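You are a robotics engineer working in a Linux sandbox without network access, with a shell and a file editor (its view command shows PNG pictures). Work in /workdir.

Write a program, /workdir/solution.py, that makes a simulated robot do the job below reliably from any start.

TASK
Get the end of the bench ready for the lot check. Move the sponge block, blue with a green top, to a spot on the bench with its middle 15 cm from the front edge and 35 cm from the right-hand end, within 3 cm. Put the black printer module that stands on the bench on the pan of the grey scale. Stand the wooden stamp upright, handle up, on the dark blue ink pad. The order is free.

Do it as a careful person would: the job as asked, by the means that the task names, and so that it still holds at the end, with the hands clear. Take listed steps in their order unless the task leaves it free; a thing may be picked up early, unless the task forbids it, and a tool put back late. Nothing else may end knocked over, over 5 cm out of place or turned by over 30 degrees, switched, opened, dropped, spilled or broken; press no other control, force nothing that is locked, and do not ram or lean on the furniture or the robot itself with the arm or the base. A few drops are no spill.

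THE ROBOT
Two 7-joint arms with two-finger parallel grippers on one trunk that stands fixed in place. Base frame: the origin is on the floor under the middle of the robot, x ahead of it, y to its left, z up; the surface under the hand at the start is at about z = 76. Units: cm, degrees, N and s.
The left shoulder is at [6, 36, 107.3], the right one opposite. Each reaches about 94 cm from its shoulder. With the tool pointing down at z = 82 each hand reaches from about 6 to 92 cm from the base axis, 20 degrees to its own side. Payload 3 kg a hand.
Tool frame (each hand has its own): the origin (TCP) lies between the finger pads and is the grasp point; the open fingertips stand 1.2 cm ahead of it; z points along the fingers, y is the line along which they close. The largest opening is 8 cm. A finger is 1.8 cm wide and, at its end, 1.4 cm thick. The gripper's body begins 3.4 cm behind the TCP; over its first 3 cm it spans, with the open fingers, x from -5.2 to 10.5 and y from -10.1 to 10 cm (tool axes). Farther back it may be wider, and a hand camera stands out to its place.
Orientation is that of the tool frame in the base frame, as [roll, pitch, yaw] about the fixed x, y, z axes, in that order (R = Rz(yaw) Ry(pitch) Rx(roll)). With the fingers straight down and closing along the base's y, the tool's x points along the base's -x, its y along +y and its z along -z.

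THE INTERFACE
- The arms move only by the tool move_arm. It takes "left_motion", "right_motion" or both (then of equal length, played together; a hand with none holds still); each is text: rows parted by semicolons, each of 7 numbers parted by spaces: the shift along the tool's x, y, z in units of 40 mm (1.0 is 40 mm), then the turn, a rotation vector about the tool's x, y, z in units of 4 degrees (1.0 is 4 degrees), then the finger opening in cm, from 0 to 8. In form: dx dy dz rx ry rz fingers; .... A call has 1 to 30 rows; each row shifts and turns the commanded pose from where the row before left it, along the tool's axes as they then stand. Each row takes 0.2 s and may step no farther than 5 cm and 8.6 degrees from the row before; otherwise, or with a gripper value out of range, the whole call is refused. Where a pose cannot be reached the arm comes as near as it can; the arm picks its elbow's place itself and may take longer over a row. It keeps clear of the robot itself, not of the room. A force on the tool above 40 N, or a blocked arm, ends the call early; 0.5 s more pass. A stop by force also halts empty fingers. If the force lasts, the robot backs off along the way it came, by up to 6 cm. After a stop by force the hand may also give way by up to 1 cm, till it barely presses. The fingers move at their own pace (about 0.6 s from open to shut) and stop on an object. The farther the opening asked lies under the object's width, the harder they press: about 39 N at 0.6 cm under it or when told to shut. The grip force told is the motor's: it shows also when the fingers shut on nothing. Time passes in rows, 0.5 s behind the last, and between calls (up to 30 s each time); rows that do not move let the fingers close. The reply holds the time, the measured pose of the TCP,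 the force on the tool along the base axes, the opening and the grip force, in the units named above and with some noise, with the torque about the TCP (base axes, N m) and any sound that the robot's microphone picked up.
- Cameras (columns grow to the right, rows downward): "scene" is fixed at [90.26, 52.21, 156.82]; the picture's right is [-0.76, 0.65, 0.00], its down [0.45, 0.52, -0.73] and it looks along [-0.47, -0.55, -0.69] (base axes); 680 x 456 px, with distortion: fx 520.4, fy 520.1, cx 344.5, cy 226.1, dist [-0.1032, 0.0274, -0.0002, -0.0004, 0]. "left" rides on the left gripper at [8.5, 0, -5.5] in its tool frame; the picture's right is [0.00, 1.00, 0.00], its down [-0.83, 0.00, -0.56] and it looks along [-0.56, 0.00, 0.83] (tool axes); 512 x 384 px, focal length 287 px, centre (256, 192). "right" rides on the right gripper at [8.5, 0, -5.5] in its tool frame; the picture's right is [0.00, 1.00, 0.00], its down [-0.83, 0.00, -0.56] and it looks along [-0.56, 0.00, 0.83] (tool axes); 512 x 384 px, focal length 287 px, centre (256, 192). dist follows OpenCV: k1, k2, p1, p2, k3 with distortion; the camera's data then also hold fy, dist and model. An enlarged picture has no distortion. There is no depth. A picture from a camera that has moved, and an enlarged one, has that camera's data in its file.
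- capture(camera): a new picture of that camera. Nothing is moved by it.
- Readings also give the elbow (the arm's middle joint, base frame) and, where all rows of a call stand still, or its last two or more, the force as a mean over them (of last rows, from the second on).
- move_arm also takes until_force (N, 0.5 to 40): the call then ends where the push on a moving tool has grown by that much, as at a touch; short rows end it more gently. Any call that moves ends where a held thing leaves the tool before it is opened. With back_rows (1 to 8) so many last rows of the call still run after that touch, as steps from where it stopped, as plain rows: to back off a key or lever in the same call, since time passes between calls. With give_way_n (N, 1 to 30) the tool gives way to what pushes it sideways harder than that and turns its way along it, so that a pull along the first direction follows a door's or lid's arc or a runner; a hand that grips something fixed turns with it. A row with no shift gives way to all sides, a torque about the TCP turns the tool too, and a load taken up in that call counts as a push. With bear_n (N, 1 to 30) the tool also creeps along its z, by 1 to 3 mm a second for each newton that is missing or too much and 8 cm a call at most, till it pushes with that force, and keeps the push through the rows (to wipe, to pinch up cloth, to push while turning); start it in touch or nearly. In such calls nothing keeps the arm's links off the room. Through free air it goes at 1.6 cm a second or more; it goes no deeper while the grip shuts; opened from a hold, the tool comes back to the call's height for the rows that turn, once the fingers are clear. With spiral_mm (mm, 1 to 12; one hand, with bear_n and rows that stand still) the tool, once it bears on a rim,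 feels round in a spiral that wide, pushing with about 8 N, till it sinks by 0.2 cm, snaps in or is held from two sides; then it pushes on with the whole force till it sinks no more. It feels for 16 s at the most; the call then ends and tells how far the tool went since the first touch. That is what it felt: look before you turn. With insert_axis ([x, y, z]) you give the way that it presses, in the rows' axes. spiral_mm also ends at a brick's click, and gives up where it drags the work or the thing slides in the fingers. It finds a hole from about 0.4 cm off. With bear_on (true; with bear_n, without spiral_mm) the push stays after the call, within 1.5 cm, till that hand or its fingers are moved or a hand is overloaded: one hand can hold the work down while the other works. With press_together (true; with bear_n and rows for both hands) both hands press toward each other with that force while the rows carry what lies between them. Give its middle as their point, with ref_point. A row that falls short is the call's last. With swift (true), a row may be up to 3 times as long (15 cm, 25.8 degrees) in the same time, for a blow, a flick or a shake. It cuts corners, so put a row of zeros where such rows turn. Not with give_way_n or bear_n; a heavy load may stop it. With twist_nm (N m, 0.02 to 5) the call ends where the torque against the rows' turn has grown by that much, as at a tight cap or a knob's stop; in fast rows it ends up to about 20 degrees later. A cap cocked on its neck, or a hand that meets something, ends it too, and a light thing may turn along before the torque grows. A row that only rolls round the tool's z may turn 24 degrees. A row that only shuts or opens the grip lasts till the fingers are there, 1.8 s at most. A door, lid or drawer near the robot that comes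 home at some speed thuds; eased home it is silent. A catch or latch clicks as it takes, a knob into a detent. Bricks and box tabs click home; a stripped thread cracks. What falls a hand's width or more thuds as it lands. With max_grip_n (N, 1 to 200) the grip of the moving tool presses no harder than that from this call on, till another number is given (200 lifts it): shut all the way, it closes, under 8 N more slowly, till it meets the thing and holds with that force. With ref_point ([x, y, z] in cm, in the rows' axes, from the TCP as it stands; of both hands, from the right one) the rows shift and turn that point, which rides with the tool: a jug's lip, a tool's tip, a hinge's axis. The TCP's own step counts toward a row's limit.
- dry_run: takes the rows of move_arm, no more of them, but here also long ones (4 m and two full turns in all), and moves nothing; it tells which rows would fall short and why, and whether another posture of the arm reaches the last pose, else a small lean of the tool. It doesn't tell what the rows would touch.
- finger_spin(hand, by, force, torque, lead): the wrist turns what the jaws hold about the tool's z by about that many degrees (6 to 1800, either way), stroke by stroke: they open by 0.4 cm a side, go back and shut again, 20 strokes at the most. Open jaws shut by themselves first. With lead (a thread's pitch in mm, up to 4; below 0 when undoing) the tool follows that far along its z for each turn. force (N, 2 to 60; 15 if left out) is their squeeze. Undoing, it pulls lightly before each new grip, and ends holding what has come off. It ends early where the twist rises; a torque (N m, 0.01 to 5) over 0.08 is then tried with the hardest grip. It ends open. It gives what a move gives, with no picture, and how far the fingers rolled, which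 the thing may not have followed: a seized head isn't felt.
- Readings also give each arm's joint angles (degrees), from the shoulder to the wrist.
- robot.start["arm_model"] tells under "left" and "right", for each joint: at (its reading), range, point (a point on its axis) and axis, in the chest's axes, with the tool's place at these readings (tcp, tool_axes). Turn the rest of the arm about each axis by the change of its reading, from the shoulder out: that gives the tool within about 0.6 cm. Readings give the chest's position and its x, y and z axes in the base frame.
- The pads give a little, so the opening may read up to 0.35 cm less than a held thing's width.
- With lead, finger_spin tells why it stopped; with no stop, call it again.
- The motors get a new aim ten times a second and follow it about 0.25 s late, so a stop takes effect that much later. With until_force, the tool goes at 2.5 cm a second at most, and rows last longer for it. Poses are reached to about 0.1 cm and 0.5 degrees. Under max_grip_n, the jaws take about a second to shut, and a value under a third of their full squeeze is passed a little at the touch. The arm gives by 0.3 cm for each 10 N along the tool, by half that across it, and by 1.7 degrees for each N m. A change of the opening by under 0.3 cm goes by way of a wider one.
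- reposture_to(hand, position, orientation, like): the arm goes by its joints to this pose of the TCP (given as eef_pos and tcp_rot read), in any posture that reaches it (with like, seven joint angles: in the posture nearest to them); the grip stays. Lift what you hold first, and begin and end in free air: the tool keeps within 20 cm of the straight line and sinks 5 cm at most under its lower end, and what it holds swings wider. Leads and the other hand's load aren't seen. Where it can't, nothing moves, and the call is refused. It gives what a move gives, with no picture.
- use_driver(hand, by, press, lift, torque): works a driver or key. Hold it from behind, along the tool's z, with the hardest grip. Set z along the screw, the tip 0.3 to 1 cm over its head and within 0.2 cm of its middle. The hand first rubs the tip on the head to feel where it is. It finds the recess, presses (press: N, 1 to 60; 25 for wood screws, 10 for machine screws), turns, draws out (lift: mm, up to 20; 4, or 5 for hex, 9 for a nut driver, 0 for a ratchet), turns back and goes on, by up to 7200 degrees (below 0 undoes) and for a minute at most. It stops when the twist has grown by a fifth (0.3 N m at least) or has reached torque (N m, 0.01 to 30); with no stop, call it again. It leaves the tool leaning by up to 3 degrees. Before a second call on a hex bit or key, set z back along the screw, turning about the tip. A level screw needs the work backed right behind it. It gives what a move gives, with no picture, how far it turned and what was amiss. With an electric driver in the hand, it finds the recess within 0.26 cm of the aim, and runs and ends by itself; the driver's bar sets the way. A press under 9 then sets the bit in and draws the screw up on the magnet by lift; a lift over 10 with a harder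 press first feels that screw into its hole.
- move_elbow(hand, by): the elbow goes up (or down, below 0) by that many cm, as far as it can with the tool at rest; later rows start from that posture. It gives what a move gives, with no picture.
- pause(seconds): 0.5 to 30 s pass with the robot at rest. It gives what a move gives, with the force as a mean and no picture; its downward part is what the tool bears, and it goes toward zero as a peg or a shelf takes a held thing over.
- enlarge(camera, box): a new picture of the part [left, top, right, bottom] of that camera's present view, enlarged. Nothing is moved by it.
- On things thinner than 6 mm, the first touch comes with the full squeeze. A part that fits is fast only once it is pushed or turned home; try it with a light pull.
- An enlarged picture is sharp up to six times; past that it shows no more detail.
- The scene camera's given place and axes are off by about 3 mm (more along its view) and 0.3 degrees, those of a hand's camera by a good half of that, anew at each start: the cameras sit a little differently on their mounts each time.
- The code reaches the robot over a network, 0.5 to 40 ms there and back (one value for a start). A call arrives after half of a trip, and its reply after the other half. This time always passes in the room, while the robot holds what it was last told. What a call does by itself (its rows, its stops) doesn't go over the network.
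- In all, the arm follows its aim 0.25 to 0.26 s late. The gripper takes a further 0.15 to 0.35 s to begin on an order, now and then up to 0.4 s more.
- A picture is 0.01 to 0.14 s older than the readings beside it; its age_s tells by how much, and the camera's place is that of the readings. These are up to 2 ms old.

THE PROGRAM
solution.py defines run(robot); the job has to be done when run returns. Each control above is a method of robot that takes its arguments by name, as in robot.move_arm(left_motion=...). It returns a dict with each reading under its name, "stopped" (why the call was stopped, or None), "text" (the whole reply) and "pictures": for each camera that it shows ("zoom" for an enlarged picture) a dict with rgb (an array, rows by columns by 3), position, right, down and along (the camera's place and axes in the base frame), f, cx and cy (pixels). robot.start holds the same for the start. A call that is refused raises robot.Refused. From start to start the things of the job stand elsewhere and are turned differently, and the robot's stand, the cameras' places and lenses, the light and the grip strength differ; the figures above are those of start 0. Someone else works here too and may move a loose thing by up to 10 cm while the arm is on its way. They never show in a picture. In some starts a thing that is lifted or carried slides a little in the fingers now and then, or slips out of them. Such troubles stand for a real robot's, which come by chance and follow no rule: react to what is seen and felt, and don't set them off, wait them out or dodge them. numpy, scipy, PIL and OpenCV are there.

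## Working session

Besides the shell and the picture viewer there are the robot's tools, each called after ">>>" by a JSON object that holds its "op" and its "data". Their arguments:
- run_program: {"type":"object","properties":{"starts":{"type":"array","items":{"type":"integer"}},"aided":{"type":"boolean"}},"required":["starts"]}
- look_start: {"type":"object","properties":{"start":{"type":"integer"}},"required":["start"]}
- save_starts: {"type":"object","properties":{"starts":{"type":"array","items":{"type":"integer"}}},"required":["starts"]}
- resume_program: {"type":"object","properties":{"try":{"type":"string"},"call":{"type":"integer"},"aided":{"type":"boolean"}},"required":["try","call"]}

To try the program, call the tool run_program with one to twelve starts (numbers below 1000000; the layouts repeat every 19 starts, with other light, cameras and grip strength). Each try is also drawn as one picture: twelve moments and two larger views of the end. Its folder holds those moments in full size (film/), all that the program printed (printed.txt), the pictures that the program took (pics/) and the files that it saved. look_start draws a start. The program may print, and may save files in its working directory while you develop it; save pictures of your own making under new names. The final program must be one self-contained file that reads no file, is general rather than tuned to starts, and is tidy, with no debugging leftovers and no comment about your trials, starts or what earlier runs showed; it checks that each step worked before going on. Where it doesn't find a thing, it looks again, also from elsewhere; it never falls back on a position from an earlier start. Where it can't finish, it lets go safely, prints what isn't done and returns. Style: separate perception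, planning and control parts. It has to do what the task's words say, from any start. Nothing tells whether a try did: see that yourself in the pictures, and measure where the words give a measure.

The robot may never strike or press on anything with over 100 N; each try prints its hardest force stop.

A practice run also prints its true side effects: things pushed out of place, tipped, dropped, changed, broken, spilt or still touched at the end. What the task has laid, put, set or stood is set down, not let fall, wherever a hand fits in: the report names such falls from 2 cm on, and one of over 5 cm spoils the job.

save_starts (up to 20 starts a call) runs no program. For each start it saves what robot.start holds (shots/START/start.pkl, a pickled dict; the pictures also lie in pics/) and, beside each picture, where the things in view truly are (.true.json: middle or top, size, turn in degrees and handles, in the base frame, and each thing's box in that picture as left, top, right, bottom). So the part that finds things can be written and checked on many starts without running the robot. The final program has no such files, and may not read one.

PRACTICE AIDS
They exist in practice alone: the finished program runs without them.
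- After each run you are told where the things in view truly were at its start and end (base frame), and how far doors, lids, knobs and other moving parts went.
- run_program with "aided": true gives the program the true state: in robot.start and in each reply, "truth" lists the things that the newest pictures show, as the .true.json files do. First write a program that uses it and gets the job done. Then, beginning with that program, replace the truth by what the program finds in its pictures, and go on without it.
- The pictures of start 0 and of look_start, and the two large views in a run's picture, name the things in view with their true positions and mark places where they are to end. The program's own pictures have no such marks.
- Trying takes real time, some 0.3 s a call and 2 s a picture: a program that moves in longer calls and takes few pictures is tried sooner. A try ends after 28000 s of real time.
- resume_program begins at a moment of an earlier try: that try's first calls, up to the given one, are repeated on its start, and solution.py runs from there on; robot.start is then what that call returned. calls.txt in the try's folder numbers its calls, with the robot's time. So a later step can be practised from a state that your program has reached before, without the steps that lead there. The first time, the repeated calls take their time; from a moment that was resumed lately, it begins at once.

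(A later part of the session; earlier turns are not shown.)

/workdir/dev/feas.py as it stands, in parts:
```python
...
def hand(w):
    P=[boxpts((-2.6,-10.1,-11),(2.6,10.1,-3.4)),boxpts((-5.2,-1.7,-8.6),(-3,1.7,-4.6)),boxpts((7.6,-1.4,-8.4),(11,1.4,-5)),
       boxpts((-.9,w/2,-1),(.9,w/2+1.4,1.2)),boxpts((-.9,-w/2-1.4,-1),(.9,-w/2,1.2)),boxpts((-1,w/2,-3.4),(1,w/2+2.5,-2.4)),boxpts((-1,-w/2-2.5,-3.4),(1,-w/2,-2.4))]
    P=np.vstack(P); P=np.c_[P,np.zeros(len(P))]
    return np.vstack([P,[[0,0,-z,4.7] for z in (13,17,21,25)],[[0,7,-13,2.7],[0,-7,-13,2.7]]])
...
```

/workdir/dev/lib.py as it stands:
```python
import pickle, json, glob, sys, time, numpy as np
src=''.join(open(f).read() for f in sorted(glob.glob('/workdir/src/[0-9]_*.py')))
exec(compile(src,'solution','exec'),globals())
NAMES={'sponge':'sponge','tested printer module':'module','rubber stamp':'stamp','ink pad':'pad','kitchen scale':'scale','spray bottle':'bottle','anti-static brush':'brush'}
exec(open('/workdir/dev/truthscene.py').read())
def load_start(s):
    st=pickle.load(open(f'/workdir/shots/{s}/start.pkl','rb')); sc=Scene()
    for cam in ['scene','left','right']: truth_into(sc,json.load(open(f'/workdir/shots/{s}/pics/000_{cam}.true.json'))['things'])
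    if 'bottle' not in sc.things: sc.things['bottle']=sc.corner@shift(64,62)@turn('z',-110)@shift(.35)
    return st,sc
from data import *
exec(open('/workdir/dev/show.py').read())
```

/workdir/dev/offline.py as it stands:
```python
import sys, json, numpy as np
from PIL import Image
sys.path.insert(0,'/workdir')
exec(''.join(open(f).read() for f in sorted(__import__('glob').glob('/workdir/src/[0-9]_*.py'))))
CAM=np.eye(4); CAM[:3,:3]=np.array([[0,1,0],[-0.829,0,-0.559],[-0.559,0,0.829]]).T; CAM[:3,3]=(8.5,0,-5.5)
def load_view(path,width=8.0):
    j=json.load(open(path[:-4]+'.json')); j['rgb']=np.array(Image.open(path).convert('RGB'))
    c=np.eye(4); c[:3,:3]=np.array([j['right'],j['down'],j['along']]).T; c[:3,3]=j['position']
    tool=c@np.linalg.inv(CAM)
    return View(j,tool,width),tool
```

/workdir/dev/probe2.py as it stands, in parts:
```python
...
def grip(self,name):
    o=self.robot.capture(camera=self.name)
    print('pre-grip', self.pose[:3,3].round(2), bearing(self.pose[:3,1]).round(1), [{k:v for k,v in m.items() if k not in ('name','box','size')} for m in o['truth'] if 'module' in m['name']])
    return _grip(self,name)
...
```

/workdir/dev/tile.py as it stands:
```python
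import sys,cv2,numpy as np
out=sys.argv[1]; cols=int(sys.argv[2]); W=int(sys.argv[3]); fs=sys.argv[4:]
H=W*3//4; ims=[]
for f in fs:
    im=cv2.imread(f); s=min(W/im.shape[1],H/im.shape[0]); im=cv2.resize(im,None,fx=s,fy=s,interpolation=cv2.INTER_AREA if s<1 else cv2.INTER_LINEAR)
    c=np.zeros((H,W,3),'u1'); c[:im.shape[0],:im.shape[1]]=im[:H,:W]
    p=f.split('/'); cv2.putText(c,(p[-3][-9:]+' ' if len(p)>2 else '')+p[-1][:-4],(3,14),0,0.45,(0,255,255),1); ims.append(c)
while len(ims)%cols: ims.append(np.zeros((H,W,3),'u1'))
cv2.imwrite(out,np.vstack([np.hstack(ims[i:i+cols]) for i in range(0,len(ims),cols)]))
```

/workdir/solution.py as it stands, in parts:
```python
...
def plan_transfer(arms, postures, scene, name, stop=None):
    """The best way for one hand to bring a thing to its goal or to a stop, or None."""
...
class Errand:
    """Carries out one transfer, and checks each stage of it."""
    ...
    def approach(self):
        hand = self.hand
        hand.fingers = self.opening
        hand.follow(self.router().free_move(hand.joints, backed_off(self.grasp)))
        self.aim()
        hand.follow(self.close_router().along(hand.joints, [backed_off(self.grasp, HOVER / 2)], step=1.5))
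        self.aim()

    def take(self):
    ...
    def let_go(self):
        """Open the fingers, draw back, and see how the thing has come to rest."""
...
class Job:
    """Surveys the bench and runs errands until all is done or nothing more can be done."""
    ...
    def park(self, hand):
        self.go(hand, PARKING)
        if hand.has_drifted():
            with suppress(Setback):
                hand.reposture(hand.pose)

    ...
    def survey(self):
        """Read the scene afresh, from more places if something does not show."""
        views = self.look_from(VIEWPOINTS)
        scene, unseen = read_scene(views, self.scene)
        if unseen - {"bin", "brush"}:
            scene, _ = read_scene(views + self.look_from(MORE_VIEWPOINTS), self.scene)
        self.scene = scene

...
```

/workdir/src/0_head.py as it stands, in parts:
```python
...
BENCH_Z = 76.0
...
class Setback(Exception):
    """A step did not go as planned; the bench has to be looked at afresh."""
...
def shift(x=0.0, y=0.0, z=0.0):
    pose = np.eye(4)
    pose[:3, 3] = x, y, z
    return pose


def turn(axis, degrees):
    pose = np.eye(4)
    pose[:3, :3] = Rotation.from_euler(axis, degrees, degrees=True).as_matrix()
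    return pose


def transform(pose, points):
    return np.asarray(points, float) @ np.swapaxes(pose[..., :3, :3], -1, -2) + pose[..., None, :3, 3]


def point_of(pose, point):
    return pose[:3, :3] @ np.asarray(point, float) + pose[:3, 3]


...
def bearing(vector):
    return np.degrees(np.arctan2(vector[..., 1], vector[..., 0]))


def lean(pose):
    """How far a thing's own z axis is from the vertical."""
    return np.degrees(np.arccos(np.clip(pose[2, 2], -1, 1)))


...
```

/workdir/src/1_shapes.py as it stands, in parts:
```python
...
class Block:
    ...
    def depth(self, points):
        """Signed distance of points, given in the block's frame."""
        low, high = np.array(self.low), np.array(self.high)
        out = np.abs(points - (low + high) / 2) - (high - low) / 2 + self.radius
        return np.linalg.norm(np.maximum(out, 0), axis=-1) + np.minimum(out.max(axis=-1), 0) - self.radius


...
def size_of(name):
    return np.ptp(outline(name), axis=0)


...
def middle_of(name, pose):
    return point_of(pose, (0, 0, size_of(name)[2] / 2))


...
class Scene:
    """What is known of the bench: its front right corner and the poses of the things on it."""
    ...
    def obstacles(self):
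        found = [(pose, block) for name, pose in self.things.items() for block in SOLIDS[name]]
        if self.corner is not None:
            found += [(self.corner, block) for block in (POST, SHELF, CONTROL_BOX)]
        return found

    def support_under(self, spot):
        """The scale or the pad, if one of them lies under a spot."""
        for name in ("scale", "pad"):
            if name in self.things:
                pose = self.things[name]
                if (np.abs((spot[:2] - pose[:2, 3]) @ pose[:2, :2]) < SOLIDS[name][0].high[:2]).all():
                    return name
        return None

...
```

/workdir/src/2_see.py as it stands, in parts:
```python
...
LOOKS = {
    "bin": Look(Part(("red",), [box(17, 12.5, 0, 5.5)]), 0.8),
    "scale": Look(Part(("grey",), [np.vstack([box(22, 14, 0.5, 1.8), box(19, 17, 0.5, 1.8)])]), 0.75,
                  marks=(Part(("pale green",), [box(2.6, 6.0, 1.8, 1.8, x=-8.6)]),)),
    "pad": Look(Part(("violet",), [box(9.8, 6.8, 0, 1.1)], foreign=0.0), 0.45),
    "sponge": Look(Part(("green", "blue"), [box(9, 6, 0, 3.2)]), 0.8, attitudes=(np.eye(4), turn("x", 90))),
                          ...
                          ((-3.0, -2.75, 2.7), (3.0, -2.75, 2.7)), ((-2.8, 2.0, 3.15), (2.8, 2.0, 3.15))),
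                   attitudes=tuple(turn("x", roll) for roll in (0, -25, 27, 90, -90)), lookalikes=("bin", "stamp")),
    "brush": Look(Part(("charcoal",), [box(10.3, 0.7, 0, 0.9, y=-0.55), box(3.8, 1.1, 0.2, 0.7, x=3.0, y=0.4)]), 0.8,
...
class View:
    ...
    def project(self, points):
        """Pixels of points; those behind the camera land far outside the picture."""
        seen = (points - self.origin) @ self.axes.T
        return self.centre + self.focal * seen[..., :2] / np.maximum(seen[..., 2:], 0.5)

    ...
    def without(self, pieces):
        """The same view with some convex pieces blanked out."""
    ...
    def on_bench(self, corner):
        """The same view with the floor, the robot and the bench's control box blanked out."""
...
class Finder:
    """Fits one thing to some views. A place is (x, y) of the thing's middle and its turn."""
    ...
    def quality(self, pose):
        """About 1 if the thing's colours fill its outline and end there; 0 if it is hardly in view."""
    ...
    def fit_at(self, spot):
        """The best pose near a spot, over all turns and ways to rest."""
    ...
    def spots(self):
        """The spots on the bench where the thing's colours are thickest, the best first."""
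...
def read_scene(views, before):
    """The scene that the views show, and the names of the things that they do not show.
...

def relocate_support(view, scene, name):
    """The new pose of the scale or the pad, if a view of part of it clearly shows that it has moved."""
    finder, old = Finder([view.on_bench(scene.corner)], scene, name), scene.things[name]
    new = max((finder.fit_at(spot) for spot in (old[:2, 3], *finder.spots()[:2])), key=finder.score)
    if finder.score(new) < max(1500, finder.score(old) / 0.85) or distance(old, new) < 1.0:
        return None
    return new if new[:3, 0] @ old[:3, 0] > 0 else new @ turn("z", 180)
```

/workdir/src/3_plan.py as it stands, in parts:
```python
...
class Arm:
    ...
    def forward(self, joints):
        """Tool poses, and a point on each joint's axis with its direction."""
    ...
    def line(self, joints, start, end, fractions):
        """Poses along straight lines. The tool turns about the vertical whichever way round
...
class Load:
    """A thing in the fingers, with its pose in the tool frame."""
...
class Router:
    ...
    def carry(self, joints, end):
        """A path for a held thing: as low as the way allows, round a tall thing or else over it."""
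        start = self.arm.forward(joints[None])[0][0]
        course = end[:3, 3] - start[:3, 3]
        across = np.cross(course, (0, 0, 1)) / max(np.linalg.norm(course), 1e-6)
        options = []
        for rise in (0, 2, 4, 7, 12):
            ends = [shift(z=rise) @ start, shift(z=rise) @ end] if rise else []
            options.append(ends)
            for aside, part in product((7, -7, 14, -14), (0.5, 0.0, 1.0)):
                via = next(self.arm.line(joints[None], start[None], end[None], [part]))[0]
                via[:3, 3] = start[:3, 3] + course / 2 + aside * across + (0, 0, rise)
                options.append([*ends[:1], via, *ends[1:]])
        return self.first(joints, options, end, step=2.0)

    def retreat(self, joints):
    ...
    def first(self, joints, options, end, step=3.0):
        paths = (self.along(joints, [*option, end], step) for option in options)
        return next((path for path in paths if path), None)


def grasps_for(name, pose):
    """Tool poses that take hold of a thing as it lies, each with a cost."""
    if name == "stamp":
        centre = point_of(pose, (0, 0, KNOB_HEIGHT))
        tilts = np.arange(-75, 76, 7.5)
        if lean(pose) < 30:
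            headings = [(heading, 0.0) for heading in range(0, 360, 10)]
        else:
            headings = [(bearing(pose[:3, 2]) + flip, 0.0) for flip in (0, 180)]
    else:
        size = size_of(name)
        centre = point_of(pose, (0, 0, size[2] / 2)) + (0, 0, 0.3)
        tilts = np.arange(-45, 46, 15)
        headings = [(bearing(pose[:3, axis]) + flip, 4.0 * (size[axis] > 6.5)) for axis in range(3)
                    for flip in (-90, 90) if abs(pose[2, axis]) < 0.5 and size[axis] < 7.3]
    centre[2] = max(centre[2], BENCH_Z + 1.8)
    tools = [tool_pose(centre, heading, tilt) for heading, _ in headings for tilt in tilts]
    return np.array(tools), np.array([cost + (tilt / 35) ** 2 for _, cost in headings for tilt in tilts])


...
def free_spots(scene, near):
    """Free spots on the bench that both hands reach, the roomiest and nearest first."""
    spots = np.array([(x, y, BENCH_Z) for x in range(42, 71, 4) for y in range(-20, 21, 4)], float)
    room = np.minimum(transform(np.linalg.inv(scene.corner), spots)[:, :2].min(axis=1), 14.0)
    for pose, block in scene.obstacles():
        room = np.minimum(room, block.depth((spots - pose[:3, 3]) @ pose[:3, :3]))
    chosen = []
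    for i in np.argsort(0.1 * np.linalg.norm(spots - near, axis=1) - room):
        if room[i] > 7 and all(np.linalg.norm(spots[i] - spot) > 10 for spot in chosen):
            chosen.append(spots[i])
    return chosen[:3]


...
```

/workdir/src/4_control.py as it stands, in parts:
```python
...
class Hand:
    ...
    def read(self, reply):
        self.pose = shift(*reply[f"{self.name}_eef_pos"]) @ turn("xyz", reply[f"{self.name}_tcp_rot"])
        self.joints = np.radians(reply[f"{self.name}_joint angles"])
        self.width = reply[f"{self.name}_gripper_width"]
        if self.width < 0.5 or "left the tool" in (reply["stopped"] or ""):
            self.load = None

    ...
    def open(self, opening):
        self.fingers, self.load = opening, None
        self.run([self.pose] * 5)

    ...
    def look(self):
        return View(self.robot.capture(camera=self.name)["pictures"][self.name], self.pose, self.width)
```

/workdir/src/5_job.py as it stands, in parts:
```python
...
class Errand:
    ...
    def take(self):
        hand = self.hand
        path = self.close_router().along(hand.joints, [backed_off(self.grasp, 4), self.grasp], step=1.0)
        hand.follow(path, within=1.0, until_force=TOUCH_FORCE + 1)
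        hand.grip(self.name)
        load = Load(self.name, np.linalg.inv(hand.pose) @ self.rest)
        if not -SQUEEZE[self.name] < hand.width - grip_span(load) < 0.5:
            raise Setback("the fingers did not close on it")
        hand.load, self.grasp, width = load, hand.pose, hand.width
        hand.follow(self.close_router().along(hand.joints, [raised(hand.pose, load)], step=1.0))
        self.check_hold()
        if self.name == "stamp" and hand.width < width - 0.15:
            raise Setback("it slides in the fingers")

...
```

```bash
cd /workdir; python - <<'E'
import re
def sub(f,a,b):
    s=open(f).read(); assert s.count(a)==1,(f,a,s.count(a)); open(f,'w').write(s.replace(a,b))
sub('src/2_see.py','''                   attitudes=tuple(turn("x", roll) for roll in (0, -25, 27, 90, -90)), lookalikes=("bin", "stamp")),''',
'''                   attitudes=(*(turn("x", roll) for roll in (0, -25, 27, 90, -90)), turn("y", 90), turn("y", -90)),
                   lookalikes=("bin", "stamp")),''')
sub('src/2_see.py','''def relocate_support(''','''def has_rocked(view, scene, name, pose):
    """Does a look from right over a thing show that it no longer rests as it did in a pose?"""
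    now = Finder([view.on_bench(scene.corner)], scene, name, pose).fit_at(middle_of(name, pose)[:2])
    return abs(lean(now) - lean(pose)) > 15


def relocate_support(''')
sub('src/3_plan.py','''        """A path for a held thing: as low as the way allows, round a tall thing or else over it."""
        start = self.arm.forward(joints[None])[0][0]
        course = end[:3, 3] - start[:3, 3]
        across = np.cross(course, (0, 0, 1)) / max(np.linalg.norm(course), 1e-6)
        options = []
        for rise in (0, 2, 4, 7, 12):
            ends = [shift(z=rise) @ start, shift(z=rise) @ end] if rise else []
            options.append(ends)
            for aside, part in product((7, -7, 14, -14), (0.5, 0.0, 1.0)):
                via = next(self.arm.line(joints[None], start[None], end[None], [part]))[0]
                via[:3, 3] = start[:3, 3] + course / 2 + aside * across + (0, 0, rise)
                options.append([*ends[:1], via, *ends[1:]])
        return self.first(joints, options, end, step=2.0)
''','''        """A path for a held thing: as low as the way allows, and round other things rather than over them."""
        start = self.arm.forward(joints[None])[0][0]
        course = end[:3, 3] - start[:3, 3]
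        across = np.cross(course, (0, 0, 1)) / max(np.linalg.norm(course), 1e-6)
        ways = [[]]
        for aside, along, part in product((7, -7, 14, -14, 20, -20), (0.5, 0.25, 0.75), (0.5, 0.0, 1.0)):
            via = next(self.arm.line(joints[None], start[None], end[None], [part]))[0]
            via[:3, 3] = start[:3, 3] + along * course + aside * across
            ways.append([via])
        ways = sorted(ways, key=lambda way: self.exposure([start, *way, end]))[:19]
        lifted = [[shift(z=rise) @ pose for pose in (start, *way, end)] for rise in (2, 4, 7, 12) for way in ways]
        return self.first(joints, ways + lifted, end, step=2.0)

    def exposure(self, waypoints):
        """The length of a way, with more counted where the load passes other things or the bench's edge."""
        corners = np.array([(*pose[:2, 3], BENCH_Z) for pose in waypoints])
        points = np.linspace(corners[:-1], corners[1:], 20, axis=1).reshape(-1, 3)
        room = np.minimum(self.scene.room_at(points), 7.0).reshape(-1, 20)
        return np.linalg.norm(np.diff(corners, axis=0), axis=1) @ (1 + 0.5 * (7.0 - room).mean(axis=1))
''')
sub('src/3_plan.py','''    room = np.minimum(transform(np.linalg.inv(scene.corner), spots)[:, :2].min(axis=1), 14.0)
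    for pose, block in scene.obstacles():
        room = np.minimum(room, block.depth((spots - pose[:3, 3]) @ pose[:3, :3]))
''','''    room = np.minimum(scene.room_at(spots), 14.0)
''')
sub('src/1_shapes.py','''    def support_under(self, spot):''','''    def room_at(self, spots):
        """How far spots on the bench are from its edges and from the things on it."""
        to_edges = transform(np.linalg.inv(self.corner), spots)[:, :2].min(axis=1)
        to_things = [block.depth((spots - pose[:3, 3]) @ pose[:3, :3]) for pose, block in self.obstacles()]
        return np.min([to_edges, *to_things], axis=0)

    def support_under(self, spot):''')
sub('src/3_plan.py','''        size = size_of(name)
        centre = point_of(pose, (0, 0, size[2] / 2)) + (0, 0, 0.3)
''','''        size = size_of(name)
        centre = middle_of(name, pose) + (0, 0, max(size[np.abs(pose[2, :3]).argmax()] / 2 - 2.3, 0.3))
''')
sub('src/3_plan.py','abs(pose[2, axis]) < 0.5 and','abs(pose[2, axis]) < 0.3 and')
sub('src/5_job.py','''        hand.grip(self.name)
        load = Load(self.name, np.linalg.inv(hand.pose) @ self.rest)
''','''        load = Load(self.name, np.linalg.inv(hand.pose) @ self.rest)
        by_round_sides = self.name == "module" and lean(self.rest) < 10 and abs(load.pose[1, 1]) > 0.7
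        if by_round_sides and has_rocked(hand.look(), self.scene, self.name, self.rest):
            raise Setback("it has rocked")
        hand.grip(self.name)
''')
E
OMP_NUM_THREADS=1 python - <<'E'
exec(open('/workdir/dev/offline.py').read())
import glob,time
d='runs/014_start101/pics/'
for names in (['007_left','009_left','013_right','016_right'],['063_right','065_right','069_left','072_left'],['185_left','187_left','191_right','193_right']):
    t=time.time()
    views=[load_view(d+n+'.png')[0] for n in names]
    sc,unseen=read_scene(views,Scene())
    print(unseen,round(time.time()-t,1))
    for n,p in sc.things.items():
        if n in('module','scale','pad'): print('  ',n,middle_of(n,p).round(1),bearing(p[:3,1]).round(),lean(p).round(),p[2,:3].round(1), round(Finder([v.on_bench(sc.corner) for v in views],sc,n).quality(p),2))
E
```

```text
set() 1.7
   scale [ 72.1 -20.   76.9] 90.0 0.0 [0. 0. 1.] 1.21
   pad [61.6 -1.1 76.6] 11.0 0.0 [0. 0. 1.] 1.95
   module [44.8 18.7 77.6] -72.0 0.0 [0. 0. 1.] 1.72
set() 3.1
   scale [ 72.5 -22.6  76.9] 99.0 0.0 [0. 0. 1.] 1.11
   pad [67.9 -2.1 76.6] 17.0 0.0 [0. 0. 1.] 1.89
   module [ 62.9 -13.6  79.4] -153.0 90.0 [1. 0. 0.] 1.04
{'module'} 3.1
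   scale [ 72.4 -22.6  76.9] 99.0 0.0 [0. 0. 1.] 1.2
   pad [67.9 -2.1 76.6] 18.0 0.0 [0. 0. 1.] 1.1
```

```bash
cd /workdir; OMP_NUM_THREADS=1 python - <<'E'
exec(open('/workdir/dev/offline.py').read())
import glob,time
d='runs/014_start101/pics/'
fs=sorted(glob.glob(d+'*_left.png')+glob.glob(d+'*_right.png'))
for f in fs[-26:]:
    print(f[-13:], load_view(f)[1][:3,3].round())
tiles=[]
for names in (['063_right','065_right','069_left','072_left'],['169_right','171_right','174_left','176_left'],['180_right','182_right','185_left','187_left']):
    views=[load_view(d+n+'.png')[0] for n in names]
    sc,unseen=read_scene(views,Scene(shift(33,-35,76)))
    vs=[v.on_bench(sc.corner) for v in views]
    F=Finder(vs,sc.without('module','brush','bottle'),'module')
    print(unseen,F.spots().round())
    p=F.fit_at(np.array([63.3,-13.3])); print(middle_of('module',p).round(1),bearing(p[:3,1]).round(),p[2,:3].round(1),F.quality(p))
    row=[]
    for n,v in zip(names,views):
        im=np.array(Image.open(d+n+'.png').convert('RGB')); c=v.project(middle_of('module',p)[None])[0]
        M=np.float32([[3,0,160-3*c[0]],[0,3,160-3*c[1]]]); cr=cv2.warpAffine(im,M,(320,320))
        px=v.project(transform(p,LOOKS['module'].body.pieces[0]))*3+160-3*c
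        cv2.polylines(cr,[cv2.convexHull(px.astype(np.int32))],True,(255,0,0),1); row.append(cr)
    tiles.append(np.hstack(row))
Image.fromarray(np.vstack(tiles)).save('/tmp/a.png')
E
```

```text
137_right.png [68. -2. 86.]
142_right.png [67. -6. 93.]
144_right.png [ 56. -22. 118.]
147_right.png [ 44. -22. 122.]
/151_left.png [ 56.  22. 118.]
/154_left.png [ 44.  22. 122.]
157_right.png [ 56.   0. 116.]
159_right.png [ 42. -44. 120.]
/163_left.png [ 56.  -0. 116.]
/165_left.png [ 42.  44. 120.]
169_right.png [ 56. -22. 118.]
171_right.png [ 44. -22. 122.]
/174_left.png [ 56.  22. 118.]
/176_left.png [ 44.  22. 122.]
180_right.png [ 56.   0. 116.]
182_right.png [ 42. -44. 120.]
/185_left.png [ 56.  -0. 116.]
/187_left.png [ 42.  44. 120.]
191_right.png [ 56. -22. 118.]
193_right.png [ 44. -22. 122.]
/196_left.png [ 56.  22. 118.]
/199_left.png [ 44.  22. 122.]
202_right.png [ 56.   0. 116.]
204_right.png [ 42. -44. 120.]
/208_left.png [ 56.  -0. 116.]
/210_left.png [ 42.  44. 120.]
set() [[ 84.  46.]
 [100. -17.]
 [ 63. -15.]]
[ 62.9 -13.7  79.4] -155.0 [1. 0. 0.] 1.0625542
set() [[ 84.  46.]
 [100. -16.]
 [ 63. -15.]]
[ 63.  -13.6  79.4] -156.0 [1. 0. 0.] 1.0499622
set() [[ 64. -15.]
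 [100. -16.]
 [ 83.  47.]
 [ 97.  25.]]
[ 63.7 -13.5  79.4] 27.0 [-1.  0.  0.] 1.3951309
```

View /tmp/a.png

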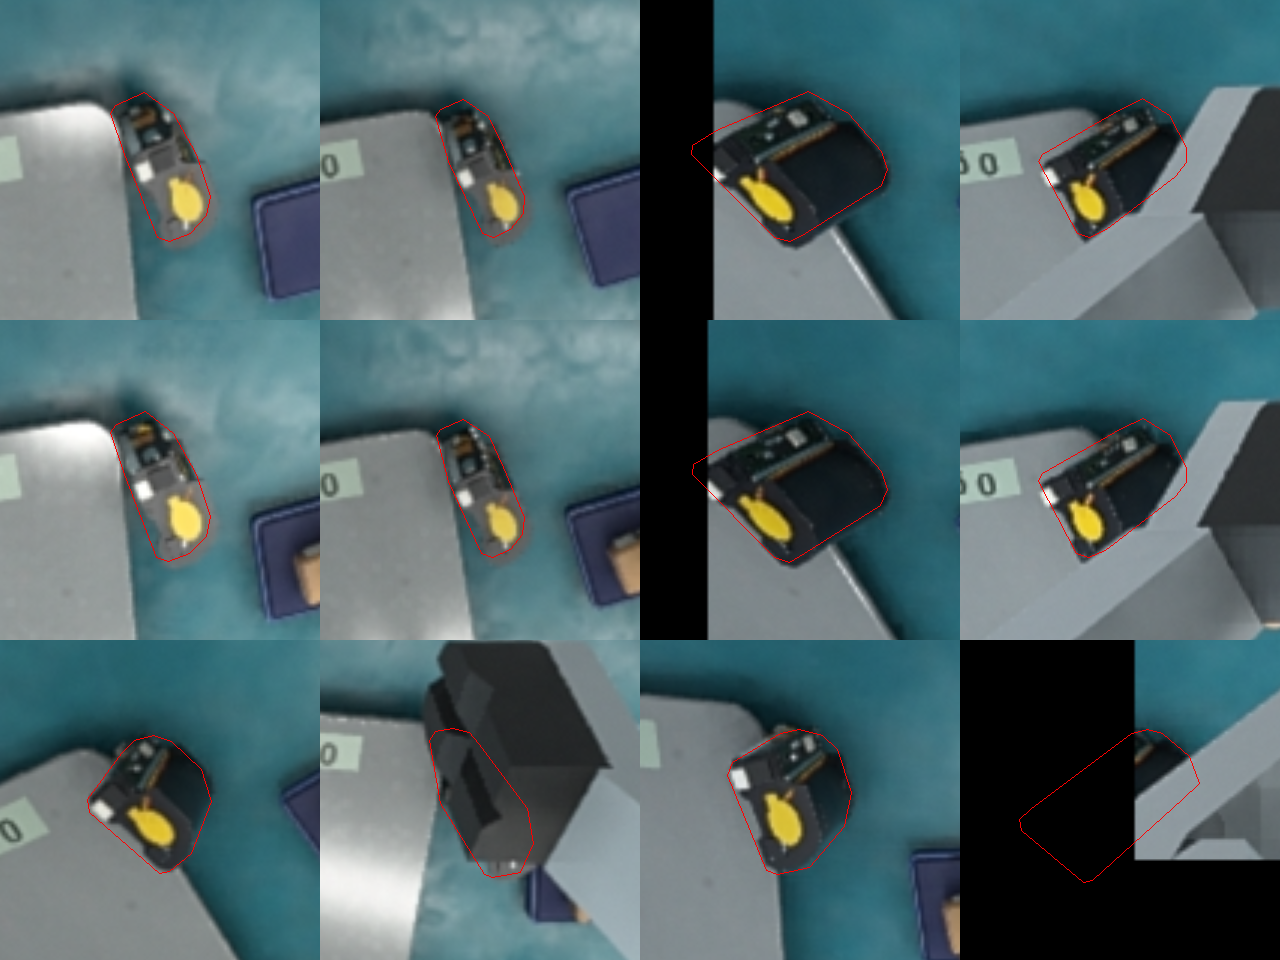

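```bash
cd /workdir; cat src/[0-9]_*.py dev/spy.py > solution.py; cat dev/tmc.py | head -70
```

```text
import sys; sys.path.insert(0,'/workdir/dev')
from lib import *
from multiprocessing import Pool
class H: pass
def free(sc,n,p,m=0.8):
    q=(np.linalg.inv(sc.corner)@p)[:2,3]
    return gap_to(sc.without(n),transform(p,outline(n))[None])[0]>m and 5<q[0]<70 and q[1]>5
def make(seed):
    rng=np.random.default_rng(seed); s=seed%19; st,sc=load_start(s)
    sc.things['bin']=sc.corner@shift(35.5,101)@turn('z',90); sc.things.setdefault('brush',sc.corner@shift(49.9,82.3)@turn('z',-10))
    kind=['move','move','lying','rocked'][seed//19%4]
    for _ in range(200):
        if kind=='move':
            n=rng.choice(['module','sponge','stamp','pad']); a=rng.uniform(0,7); r=rng.uniform(4,10)
            p=shift(r*np.cos(a),r*np.sin(a))@sc.things[n]@turn('z',rng.uniform(-30,30))
        else:
            n='stamp' if kind=='lying' else 'module'; t=rng.uniform(0,1)
            spot=(sc.things[n][:2,3]*(1-t)+t*sc.goal(n)[:2,3])+rng.normal(0,2 if kind=='lying' else 1,2)
            f=Finder([],sc,n); p=f.pose_at(np.r_[spot,rng.uniform(0,360)],LOOKS[n].attitudes[rng.integers(1,3)])
            if sc.support_under(spot):
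                if all(sc.support_under(q) for q in transform(p,outline(n))) and gap_to(sc.around(n,p),transform(p,outline(n))[None])[0]>.5: break
                continue
        if free(sc,n,p): break
    sc.things[n]=p
    return st,sc,kind,str(n)
def one(seed):
    st,sc,kind,what=make(seed); arms={h:Arm(st,h) for h in HANDS}; notes=[]
    where=(np.linalg.inv(sc.corner)@sc.things[what])[:2,3].round().tolist()
    post={h:a.reach(np.radians(st[f'{h}_joint angles']),tool_pose((30,a.side*56,115),a.side*30)[None])[0][0] for h,a in arms.items()}
    todo=list(STEPS) if kind=='move' else [what]; T=0
    for _ in range(7):
        if not todo: break
        t=time.time(); p=plan_next(arms,post,sc,todo); T=max(T,time.time()-t)
        if not p: notes.append('NOPLAN %s'%todo); break
        n=p.name; g=p.grasp; a=arms[p.hand]; load=Load(n,np.linalg.inv(g)@sc.things[n]); h=H(); h.arm=a
        path=Router(a,sc,OPENING[n]).free_move(post[p.hand],backed_off(g)); near=Router(a,sc.around(n,sc.things[n]),OPENING[n])
        if not Router(a,sc,8).free_move(path.joints,pose_for(h,*VIEWPOINTS[0])): notes.append('noback1 '+n)
        path=near.along(path.joints,[backed_off(g,5)],1.5); path=path and near.along(path.joints,[backed_off(g,4),g],1.0); path=path and near.along(path.joints,[raised(g,load)],1.0)
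        if not path: notes.append('NOPATH '+n); break
        tool=plan_set_down(a,path.joints,sc,load,p.stop)
        if tool is None: notes.append('NOSET '+n); break
        c=Router(a,sc,OPENING[n],load).carry(path.joints,raised(tool,load))
        hh=transform(np.array(c.poses)@load.pose,outline(n))[...,2].min(axis=1).max()-76
        if hh>8.5: notes.append('%s h%.1f'%(n,hh))
        sc.things[n]=tool@load.pose; near=Router(a,sc.around(n,sc.things[n]),OPENING[n])
        path=near.retreat(near.along(c.joints,[tool]).joints)
        if not Router(a,sc,8).free_move(path.joints,pose_for(h,*VIEWPOINTS[0])): notes.append('noback2 '+n)
        if p.stop is None: todo.remove(n)
        else: notes.append('stop '+n)
    else: notes.append('LOOP')
    return seed,kind,what,where,notes,round(T,1)
if __name__=='__main__':
    seeds=range(int(sys.argv[1]),int(sys.argv[2])) if sys.argv[1]!='-' else map(int,sys.argv[2:])
    R=Pool(2).map(one,seeds,1)
    for r in R:
        if r[4]: print(r[0]%19,*r)
    print(len(R),'cases')
```

>>> {"op": "resume_program", "data": {"try": "runs/014_start101", "call": 45, "aided": true}}

```text
start 101: the program ran to its end; ended at 393 s after 117 calls; force stops 0; side effects: none; picture: runs/023_start101/film.png
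truly, at the start (base frame, cm): sponge middle [71.6, 26.4, 77.6]; packing end top [70.0, 25.0, 76.0], turned -90.0 degrees; tested printer module middle [45.0, 18.6, 77.6], turned -162.0 degrees; kitchen scale pan top [73.8, -20.0, 77.8], turned -90.0 degrees; rubber stamp middle [87.3, -5.1, 79.9], turned -120.0 degrees; ink pad middle [61.7, -1.1, 76.6], turned -79.0 degrees; kitchen scale tare button middle [63.4, -25.5, 77.9], slid to -0.0 (shut 0.0, open 0.2); kitchen scale middle [72.0, -20.0, 76.9], turned -90.0 degrees; lot card middle [78.0, 13.0, 76.0], turned -86.0 degrees; spray bottle trigger middle [98.3, 30.4, 98.5], turned to -0.0 degrees (shut 0.0, open 20.0); anti-static brush middle [82.9, 47.3, 77.0], turned -10.0 degrees
truly, at the end (base frame, cm): sponge middle [48.2, -0.1, 77.6]; packing end top [70.0, 25.0, 76.0], turned -90.0 degrees; tested printer module middle [73.9, -20.1, 79.4], turned 164.0 degrees; rubber stamp middle [61.6, -1.2, 81.1], turned -77.0 degrees; ink pad middle [61.7, -1.1, 76.6], turned -79.0 degrees
truly, parts that move: kitchen scale tare button slides from 0 (shut) to 2 (open) mm: -0 at the start, -0 to -0 on the way, -0 at the end; spray bottle trigger turns from 0 (shut) to 20 (open) degrees: -0 at the start, -0 to -0 on the way, -0 at the end; emergency stop button slides from 0 (shut) to 7 (open) mm: 0 at the start, 0 to 0 on the way, 0 at the end; top tool cabinet drawer slides from 0 (shut) to 313 (open) mm: 0 at the start, 0 to 0 on the way, 0 at the end
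[12 t=145] survey module:0.3/0-25 sponge:0.2/0-0 stamp:0.0/0-0 pad:0.1/0-0 scale:0.2/0-0 bottle:[96.9, 26.7, 91.0]/0 todo ['module', 'sponge', 'stamp']
  [14] sight module:0.0/25-25
The module needs another look: it does not lie as it was seen
[24 t=176] survey module:0.0/25-25 sponge:0.2/0-0 stamp:0.0/0-0 pad:0.1/0-0 scale:0.1/0-0 bottle:[96.7, 26.7, 91.0]/0 todo ['module', 'sponge', 'stamp']
  [26] sight module:0.0/25-25
  [28] sight module:0.1/25-25
  [30] grip right 7.06 tilt 0
  [36] touch True -0.03 7.06
  [39] sight module:0.0/0-0
[49 t=234] survey module:0.0/0-0 sponge:0.2/0-0 stamp:0.0/0-0 pad:0.1/0-0 scale:0.2/0-0 bottle:[96.7, 26.7, 91.0]/0 todo ['sponge', 'stamp']
  [51] sight sponge:0.3/0-0
  [53] sight sponge:0.3/0-0
  [55] grip left 4.87 tilt 0
  [59] touch True -0.09 4.67
  [62] sight sponge:0.2/0-0
[72 t=291] survey module:0.0/0-0 sponge:0.2/0-0 stamp:0.0/0-0 pad:0.1/0-0 scale:0.1/0-0 bottle:0.4/0-0 todo ['stamp']
  [74] sight stamp:0.2/0-0
  [76] sight stamp:0.2/0-0
  [78] grip right 3.05 tilt 22
  [80 t=313] stopped in row 12 (right hand): the held thing left the tool; the commanded pose is now th
  [83] sight stamp:0.2/0-0
The stamp needs another look: stopped in row 12 (right hand): the held thing left the tool; the commanded pose is now the measured one
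[93 t=339] survey module:0.0/0-0 sponge:0.2/0-0 stamp:0.2/0-0 pad:0.0/0-0 scale:0.3/0-0 bottle:0.4/0-0 todo ['stamp']
  [95] sight stamp:0.0/0-0
  [97] sight stamp:0.1/0-0
  [99] grip right 3.02 tilt 8
  [104] touch True 0.03 3.02
  [107] sight stamp:0.1/0-0
[117 t=393] survey module:0.0/0-0 sponge:0.2/0-0 stamp:0.1/0-0 pad:0.1/0-0 scale:0.2/0-0 bottle:0.4/0-0 todo []
joints [-20.0, -47.0, -15.0, 147.0, -11.0, 80.0, 2.0] [-13.0, -49.0, -20.0, 147.0, -16.0, 81.0, 6.0]
The bench is ready for the lot check.
```

```bash
cd /workdir; cat > dev/probe3.py <<'E'

def run(robot):
    job=Job(robot); name='module'; full='tested printer module'
    for hand in job.hands: job.rise(hand)
    job.park(job.hands[-1])
    for trial in range(3):
        job.survey(); job.scene.things.pop('scale_',None)
        stop=shift(*job.scene.things[name][:2,3],76)
        tr=plan_transfer({h.name:h.arm for h in job.hands},{h.name:h.joints for h in job.hands},job.scene,name,stop)
        if not tr: print('no plan'); return
        job.hands.sort(key=lambda h:h.name!=tr.hand); hand=job.hands[0]
        e=Errand(hand,job.scene,tr); last=None
        def show(tag):
            nonlocal last
            o=robot.capture(camera=hand.name); m=[x for x in o['truth'] if x['name']==full]
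            if not m: print(tag,'unseen',hand.width); return
            m=m[0]; rel=(np.linalg.inv(hand.pose)@np.r_[m['centre'],1])[:3]; now=np.r_[rel,m['tilt']/10,hand.width*5]
            if last is None or np.abs(now-last).max()>0.25: print(' ',tag,'rel',rel.round(1),'tilt',m['tilt'],'w',hand.width); last=now
        try:
            e.approach(); e.take(); show('lifted')
            a=hand.pose; d=np.array([0,-hand.arm.side*-1*0,0.]); b=shift(y=-8 if a[1,3]>0 else 8)@a
            for k in range(14):
                p,q=(a,b) if k%2==0 else (b,a)
                s=hand.run([p+f*(q-p) for f in (0.1,0.28,0.5,0.72,0.9,1)]); show(f'{k} {(s or "")[:30]}')
                if hand.load is None: break
        except Setback as s: print(s)
        e.let_go()
E
cat src/[0-9]_*.py dev/probe3.py > solution.py; (OMP_NUM_THREADS=1 python dev/tmc.py 0 152 > /tmp/mc1.txt 2>&1 &)
```

```text
(no output)
```

>>> {"op": "run_program", "data": {"starts": [101,31,50,51], "aided": true}}

```text
start 101: the program ran to its end; ended at 170 s after 85 calls; force stops 0; side effects: none; picture: runs/024_start101/film.png
truly, at the start (base frame, cm): sponge middle [71.6, 26.4, 77.6]; packing end top [70.0, 25.0, 76.0], turned -90.0 degrees; tested printer module middle [45.0, 18.6, 77.6], turned -162.0 degrees; kitchen scale pan top [73.8, -20.0, 77.8], turned -90.0 degrees; rubber stamp middle [87.3, -5.1, 79.9], turned -120.0 degrees; ink pad middle [61.7, -1.1, 76.6], turned -79.0 degrees; kitchen scale tare button middle [63.4, -25.5, 77.9], slid to -0.0 (shut 0.0, open 0.2); kitchen scale middle [72.0, -20.0, 76.9], turned -90.0 degrees; lot card middle [78.0, 13.0, 76.0], turned -86.0 degrees; spray bottle trigger middle [98.3, 30.4, 98.5], turned to -0.0 degrees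 (shut 0.0, open 20.0); anti-static brush middle [82.9, 47.3, 77.0], turned -10.0 degrees
truly, at the end (base frame, cm): sponge middle [71.6, 26.4, 77.6]; packing end top [70.0, 25.0, 76.0], turned -90.0 degrees; tested printer module middle [43.9, 11.8, 77.6], turned -153.0 degrees; rubber stamp middle [87.3, -5.1, 79.9], turned -120.0 degrees; ink pad middle [61.7, -1.1, 76.6], turned -79.0 degrees; lot card middle [78.0, 13.0, 76.0], turned -86.0 degrees; kitchen scale tare button middle [63.4, -25.5, 77.9], slid to -0.0 (shut 0.0, open 0.2); kitchen scale middle [72.0, -20.0, 76.9], turned -90.0 degrees
truly, parts that move: kitchen scale tare button slides from 0 (shut) to 2 (open) mm: -0 at the start, -0 to -0 on the way, -0 at the end; spray bottle trigger turns from 0 (shut) to 20 (open) degrees: -0 at the start, -0 to -0 on the way, -0 at the end
  lifted rel [-0.1 -0.1  0.2] tilt 0 w 5.72
  3 stopped in row 8 (right hand): rel [ 1.2 -4.8  4. ] tilt 25 w 0.02
it slipped out of the fingers
  lifted rel [ 0.  -0.   0.2] tilt 25 w 7.06
  4 stopped in row 8 (right hand): rel [-4.2 -1.2  4.6] tilt 0 w 0.0

start 31: the program ran to its end; ended at 206 s after 108 calls; force stops 0; side effects: none; picture: runs/024_start31/film.png
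truly, at the start (base frame, cm): sponge middle [58.4, 33.8, 77.6]; packing end top [65.0, 20.0, 76.0], turned -90.0 degrees; tested printer module middle [47.8, 22.1, 77.6], turned 49.0 degrees; kitchen scale pan top [68.8, -25.0, 77.8], turned -90.0 degrees; rubber stamp middle [91.1, 9.5, 79.9], turned -169.0 degrees; ink pad middle [59.8, -1.5, 76.6], turned 95.0 degrees; kitchen scale tare button middle [58.4, -30.5, 77.9], slid to -0.0 (shut 0.0, open 0.2); kitchen scale middle [67.0, -25.0, 76.9], turned -90.0 degrees; anti-static brush middle [77.9, 42.3, 77.0], turned -10.0 degrees; lot card middle [73.0, 8.0, 76.0], turned -86.0 degrees; spray bottle trigger middle [93.3, 25.4, 98.5], turned to -0.0 degrees (shut 0.0, open 20.0); spray bottle middle [92.0, 22.0, 89.5], turned -110.0 degrees; reject bin middle [63.5, 61.0, 78.7], turned -90.0 degrees; emergency stop button middle [83.5, 62.0, 83.8], slid to 0.0 (shut 0.0, open 0.7)
truly, at the end (base frame, cm): sponge middle [58.4, 33.8, 77.6]; packing end top [65.0, 20.0, 76.0], turned -90.0 degrees; tested printer module middle [48.0, 16.9, 77.6], turned 50.0 degrees; kitchen scale pan top [68.8, -25.0, 77.8], turned -90.0 degrees; rubber stamp middle [91.1, 9.5, 79.9], turned -169.0 degrees; ink pad middle [59.8, -1.5, 76.6], turned 95.0 degrees; lot card middle [73.0, 8.0, 76.0], turned -86.0 degrees; anti-static brush middle [77.9, 42.3, 77.0], turned -10.0 degrees; spray bottle middle [92.0, 22.0, 89.5], turned -110.0 degrees
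truly, parts that move: kitchen scale tare button slides from 0 (shut) to 2 (open) mm: -0 at the start, -0 to -0 on the way, -0 at the end; spray bottle trigger turns from 0 (shut) to 20 (open) degrees: -0 at the start, -0 to -0 on the way, -0 at the end; emergency stop button slides from 0 (shut) to 7 (open) mm: 0 at the start, 0 to 0 on the way, 0 at the end
  lifted rel [0.  0.1 0.3] tilt 0 w 5.73
  2 stopped in row 8 (right hand): rel [-2.2  2.1  4.2] tilt 0 w 1.79
  lifted rel [0.1 0.1 0.3] tilt 0 w 5.7
it slipped out of the fingers

start 50: the program ran to its end; ended at 272 s after 165 calls; force stops 0; side effects: none; picture: runs/024_start50/film.png
truly, at the start (base frame, cm): sponge middle [58.4, 33.8, 77.6]; packing end top [65.0, 20.0, 76.0], turned -90.0 degrees; tested printer module middle [47.8, 22.1, 77.6], turned 49.0 degrees; kitchen scale pan top [68.8, -25.0, 77.8], turned -90.0 degrees; rubber stamp middle [91.1, 9.5, 79.9], turned -169.0 degrees; ink pad middle [59.8, -1.5, 76.6], turned 95.0 degrees; kitchen scale tare button middle [58.4, -30.5, 77.9], slid to -0.0 (shut 0.0, open 0.2); kitchen scale middle [67.0, -25.0, 76.9], turned -90.0 degrees; spray bottle trigger middle [93.3, 25.4, 98.5], turned to -0.0 degrees (shut 0.0, open 20.0); lot card middle [73.0, 8.0, 76.0], turned -86.0 degrees; spray bottle middle [92.0, 22.0, 89.5], turned -110.0 degrees; anti-static brush middle [77.9, 42.3, 77.0], turned -10.0 degrees
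truly, at the end (base frame, cm): sponge middle [58.4, 33.8, 77.6]; packing end top [65.0, 20.0, 76.0], turned -90.0 degrees; tested printer module middle [47.3, 22.6, 77.6], turned 51.0 degrees; kitchen scale pan top [68.8, -25.0, 77.8], turned -90.0 degrees; rubber stamp middle [91.1, 9.5, 79.9], turned -169.0 degrees; ink pad middle [59.8, -1.5, 76.6], turned 95.0 degrees; lot card middle [73.0, 8.0, 76.0], turned -86.0 degrees; anti-static brush middle [77.9, 42.3, 77.0], turned -10.0 degrees; reject bin middle [63.5, 61.0, 78.7], turned -90.0 degrees; spray bottle middle [92.0, 22.0, 89.5], turned -110.0 degrees
truly, parts that move: kitchen scale tare button slides from 0 (shut) to 2 (open) mm: -0 at the start, -0 to -0 on the way, -0 at the end; spray bottle trigger turns from 0 (shut) to 20 (open) degrees: -0 at the start, -0 to -0 on the way, -0 at the end
  lifted rel [-0.2  0.1  0.3] tilt 0 w 5.73
  lifted rel [0.  0.  0.3] tilt 1 w 5.75
  lifted rel [-0.   0.1  0.3] tilt 0 w 5.71

start 51: the program ran to its end; ended at 127 s after 60 calls; force stops 0; side effects: none; picture: runs/024_start51/film.png
truly, at the start (base frame, cm): sponge middle [49.6, 22.5, 77.6]; packing end top [60.0, 20.0, 76.0], turned -90.0 degrees; tested printer module middle [46.1, 34.2, 77.6], turned 67.0 degrees; kitchen scale pan top [63.8, -25.0, 77.8], turned -90.0 degrees; rubber stamp middle [83.0, -9.8, 79.9], turned 71.0 degrees; ink pad middle [61.8, -3.9, 76.6], turned 136.0 degrees; kitchen scale middle [62.0, -25.0, 76.9], turned -90.0 degrees; kitchen scale tare button middle [53.4, -30.5, 77.9], slid to -0.0 (shut 0.0, open 0.2); spray bottle trigger middle [88.3, 25.4, 98.5], turned to -0.0 degrees (shut 0.0, open 20.0); anti-static brush middle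 [72.9, 42.3, 77.0], turned -10.0 degrees; spray bottle middle [87.0, 22.0, 89.5], turned -110.0 degrees; lot card middle [68.0, 8.0, 76.0], turned -86.0 degrees; reject bin middle [58.5, 61.0, 78.7], turned -90.0 degrees; emergency stop button middle [78.5, 62.0, 83.8], slid to 0.0 (shut 0.0, open 0.7)
truly, at the end (base frame, cm): sponge middle [49.6, 22.5, 77.6]; tested printer module middle [46.1, 34.2, 77.6], turned 67.0 degrees; rubber stamp middle [83.0, -9.8, 79.9], turned 71.0 degrees; ink pad middle [61.8, -3.9, 76.6], turned 136.0 degrees; anti-static brush middle [72.9, 42.3, 77.0], turned -10.0 degrees; reject bin middle [58.5, 61.0, 78.7], turned -90.0 degrees; spray bottle middle [87.0, 22.0, 89.5], turned -110.0 degrees; emergency stop button middle [78.5, 62.0, 83.8], slid to 0.0 (shut 0.0, open 0.7); spray bottle trigger middle [88.3, 25.4, 98.5], turned to -0.0 degrees (shut 0.0, open 20.0); top tool cabinet drawer middle [46.6, 43.0, 43.9], slid to 0.0 (shut 0.0, open 31.3)
truly, parts that move: kitchen scale tare button slides from 0 (shut) to 2 (open) mm: -0 at the start, -0 to -0 on the way, -0 at the end; spray bottle trigger turns from 0 (shut) to 20 (open) degrees: -0 at the start, -0 to -0 on the way, -0 at the end; emergency stop button slides from 0 (shut) to 7 (open) mm: 0 at the start, 0 to 0 on the way, 0 at the end; top tool cabinet drawer slides from 0 (shut) to 313 (open) mm: 0 at the start, 0 to 0 on the way, 0 at the end
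it has rocked
it has rocked
it has rocked
```

```bash
cd /workdir; cat /tmp/mc1.txt; ls runs/024_start51/pics/*.png | xargs -n1 basename | tr '\n' ' '; python dev/tile.py /tmp/a.png 3 420 $(ls runs/024_start51/pics/*.png | sed -n 8,10p)
```

```text
5 5 move stamp [64.0, 38.0] ["NOPLAN ['stamp']"] 3.5
12 12 move stamp [68.0, 51.0] ["NOPLAN ['stamp']"] 3.4
6 25 move stamp [60.0, 30.0] ["NOPLAN ['stamp']"] 3.0
0 38 lying stamp [57.0, 35.0] ['stop stamp'] 1.6
1 39 lying stamp [48.0, 30.0] ["NOPLAN ['stamp']"] 0.9
6 44 lying stamp [48.0, 32.0] ['stop stamp'] 1.2
7 45 lying stamp [66.0, 35.0] ["NOPLAN ['stamp']"] 0.8
10 48 lying stamp [53.0, 37.0] ['stop stamp'] 4.0
11 49 lying stamp [54.0, 36.0] ['stop stamp'] 1.5
3 60 rocked module [35.0, 39.0] ["NOPLAN ['module']"] 0.6
2 78 move stamp [63.0, 42.0] ["NOPLAN ['stamp']"] 4.4
6 82 move stamp [59.0, 28.0] ["NOPLAN ['stamp']"] 4.8
12 88 move stamp [65.0, 42.0] ["NOPLAN ['stamp']"] 4.4
14 109 move stamp [65.0, 38.0] ["NOPLAN ['stamp']"] 7.6
1 115 lying stamp [51.0, 33.0] ['stop stamp'] 0.9
3 117 lying stamp [57.0, 39.0] ["NOPLAN ['stamp']"] 0.9
4 118 lying stamp [64.0, 50.0] ["NOPLAN ['stamp']"] 1.3
5 119 lying stamp [63.0, 43.0] ['stop stamp'] 1.3
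6 120 lying stamp [35.0, 36.0] ['stop stamp'] 1.9
7 121 lying stamp [62.0, 26.0] ["NOPLAN ['stamp']"] 0.9
10 124 lying stamp [54.0, 30.0] ["NOPLAN ['stamp']"] 0.9
13 127 lying stamp [52.0, 33.0] ['stop stamp'] 1.4
15 129 lying stamp [39.0, 35.0] ['stop stamp'] 1.4
18 151 rocked module [33.0, 40.0] ["NOPLAN ['module']"] 0.6
152 cases
000_left.png 000_right.png 000_scene.png 007_left.png 009_left.png 013_right.png 016_right.png 020_left.png 022_left.png 025_left.png 028_left.png 031_left.png 033_left.png 037_right.png 040_right.png 044_left.png 046_left.png 049_left.png 052_left.png 055_left.png 057_left.png 061_right.png 064_right.png 068_left.png 070_left.png 072_left.png 076_left.png 
```

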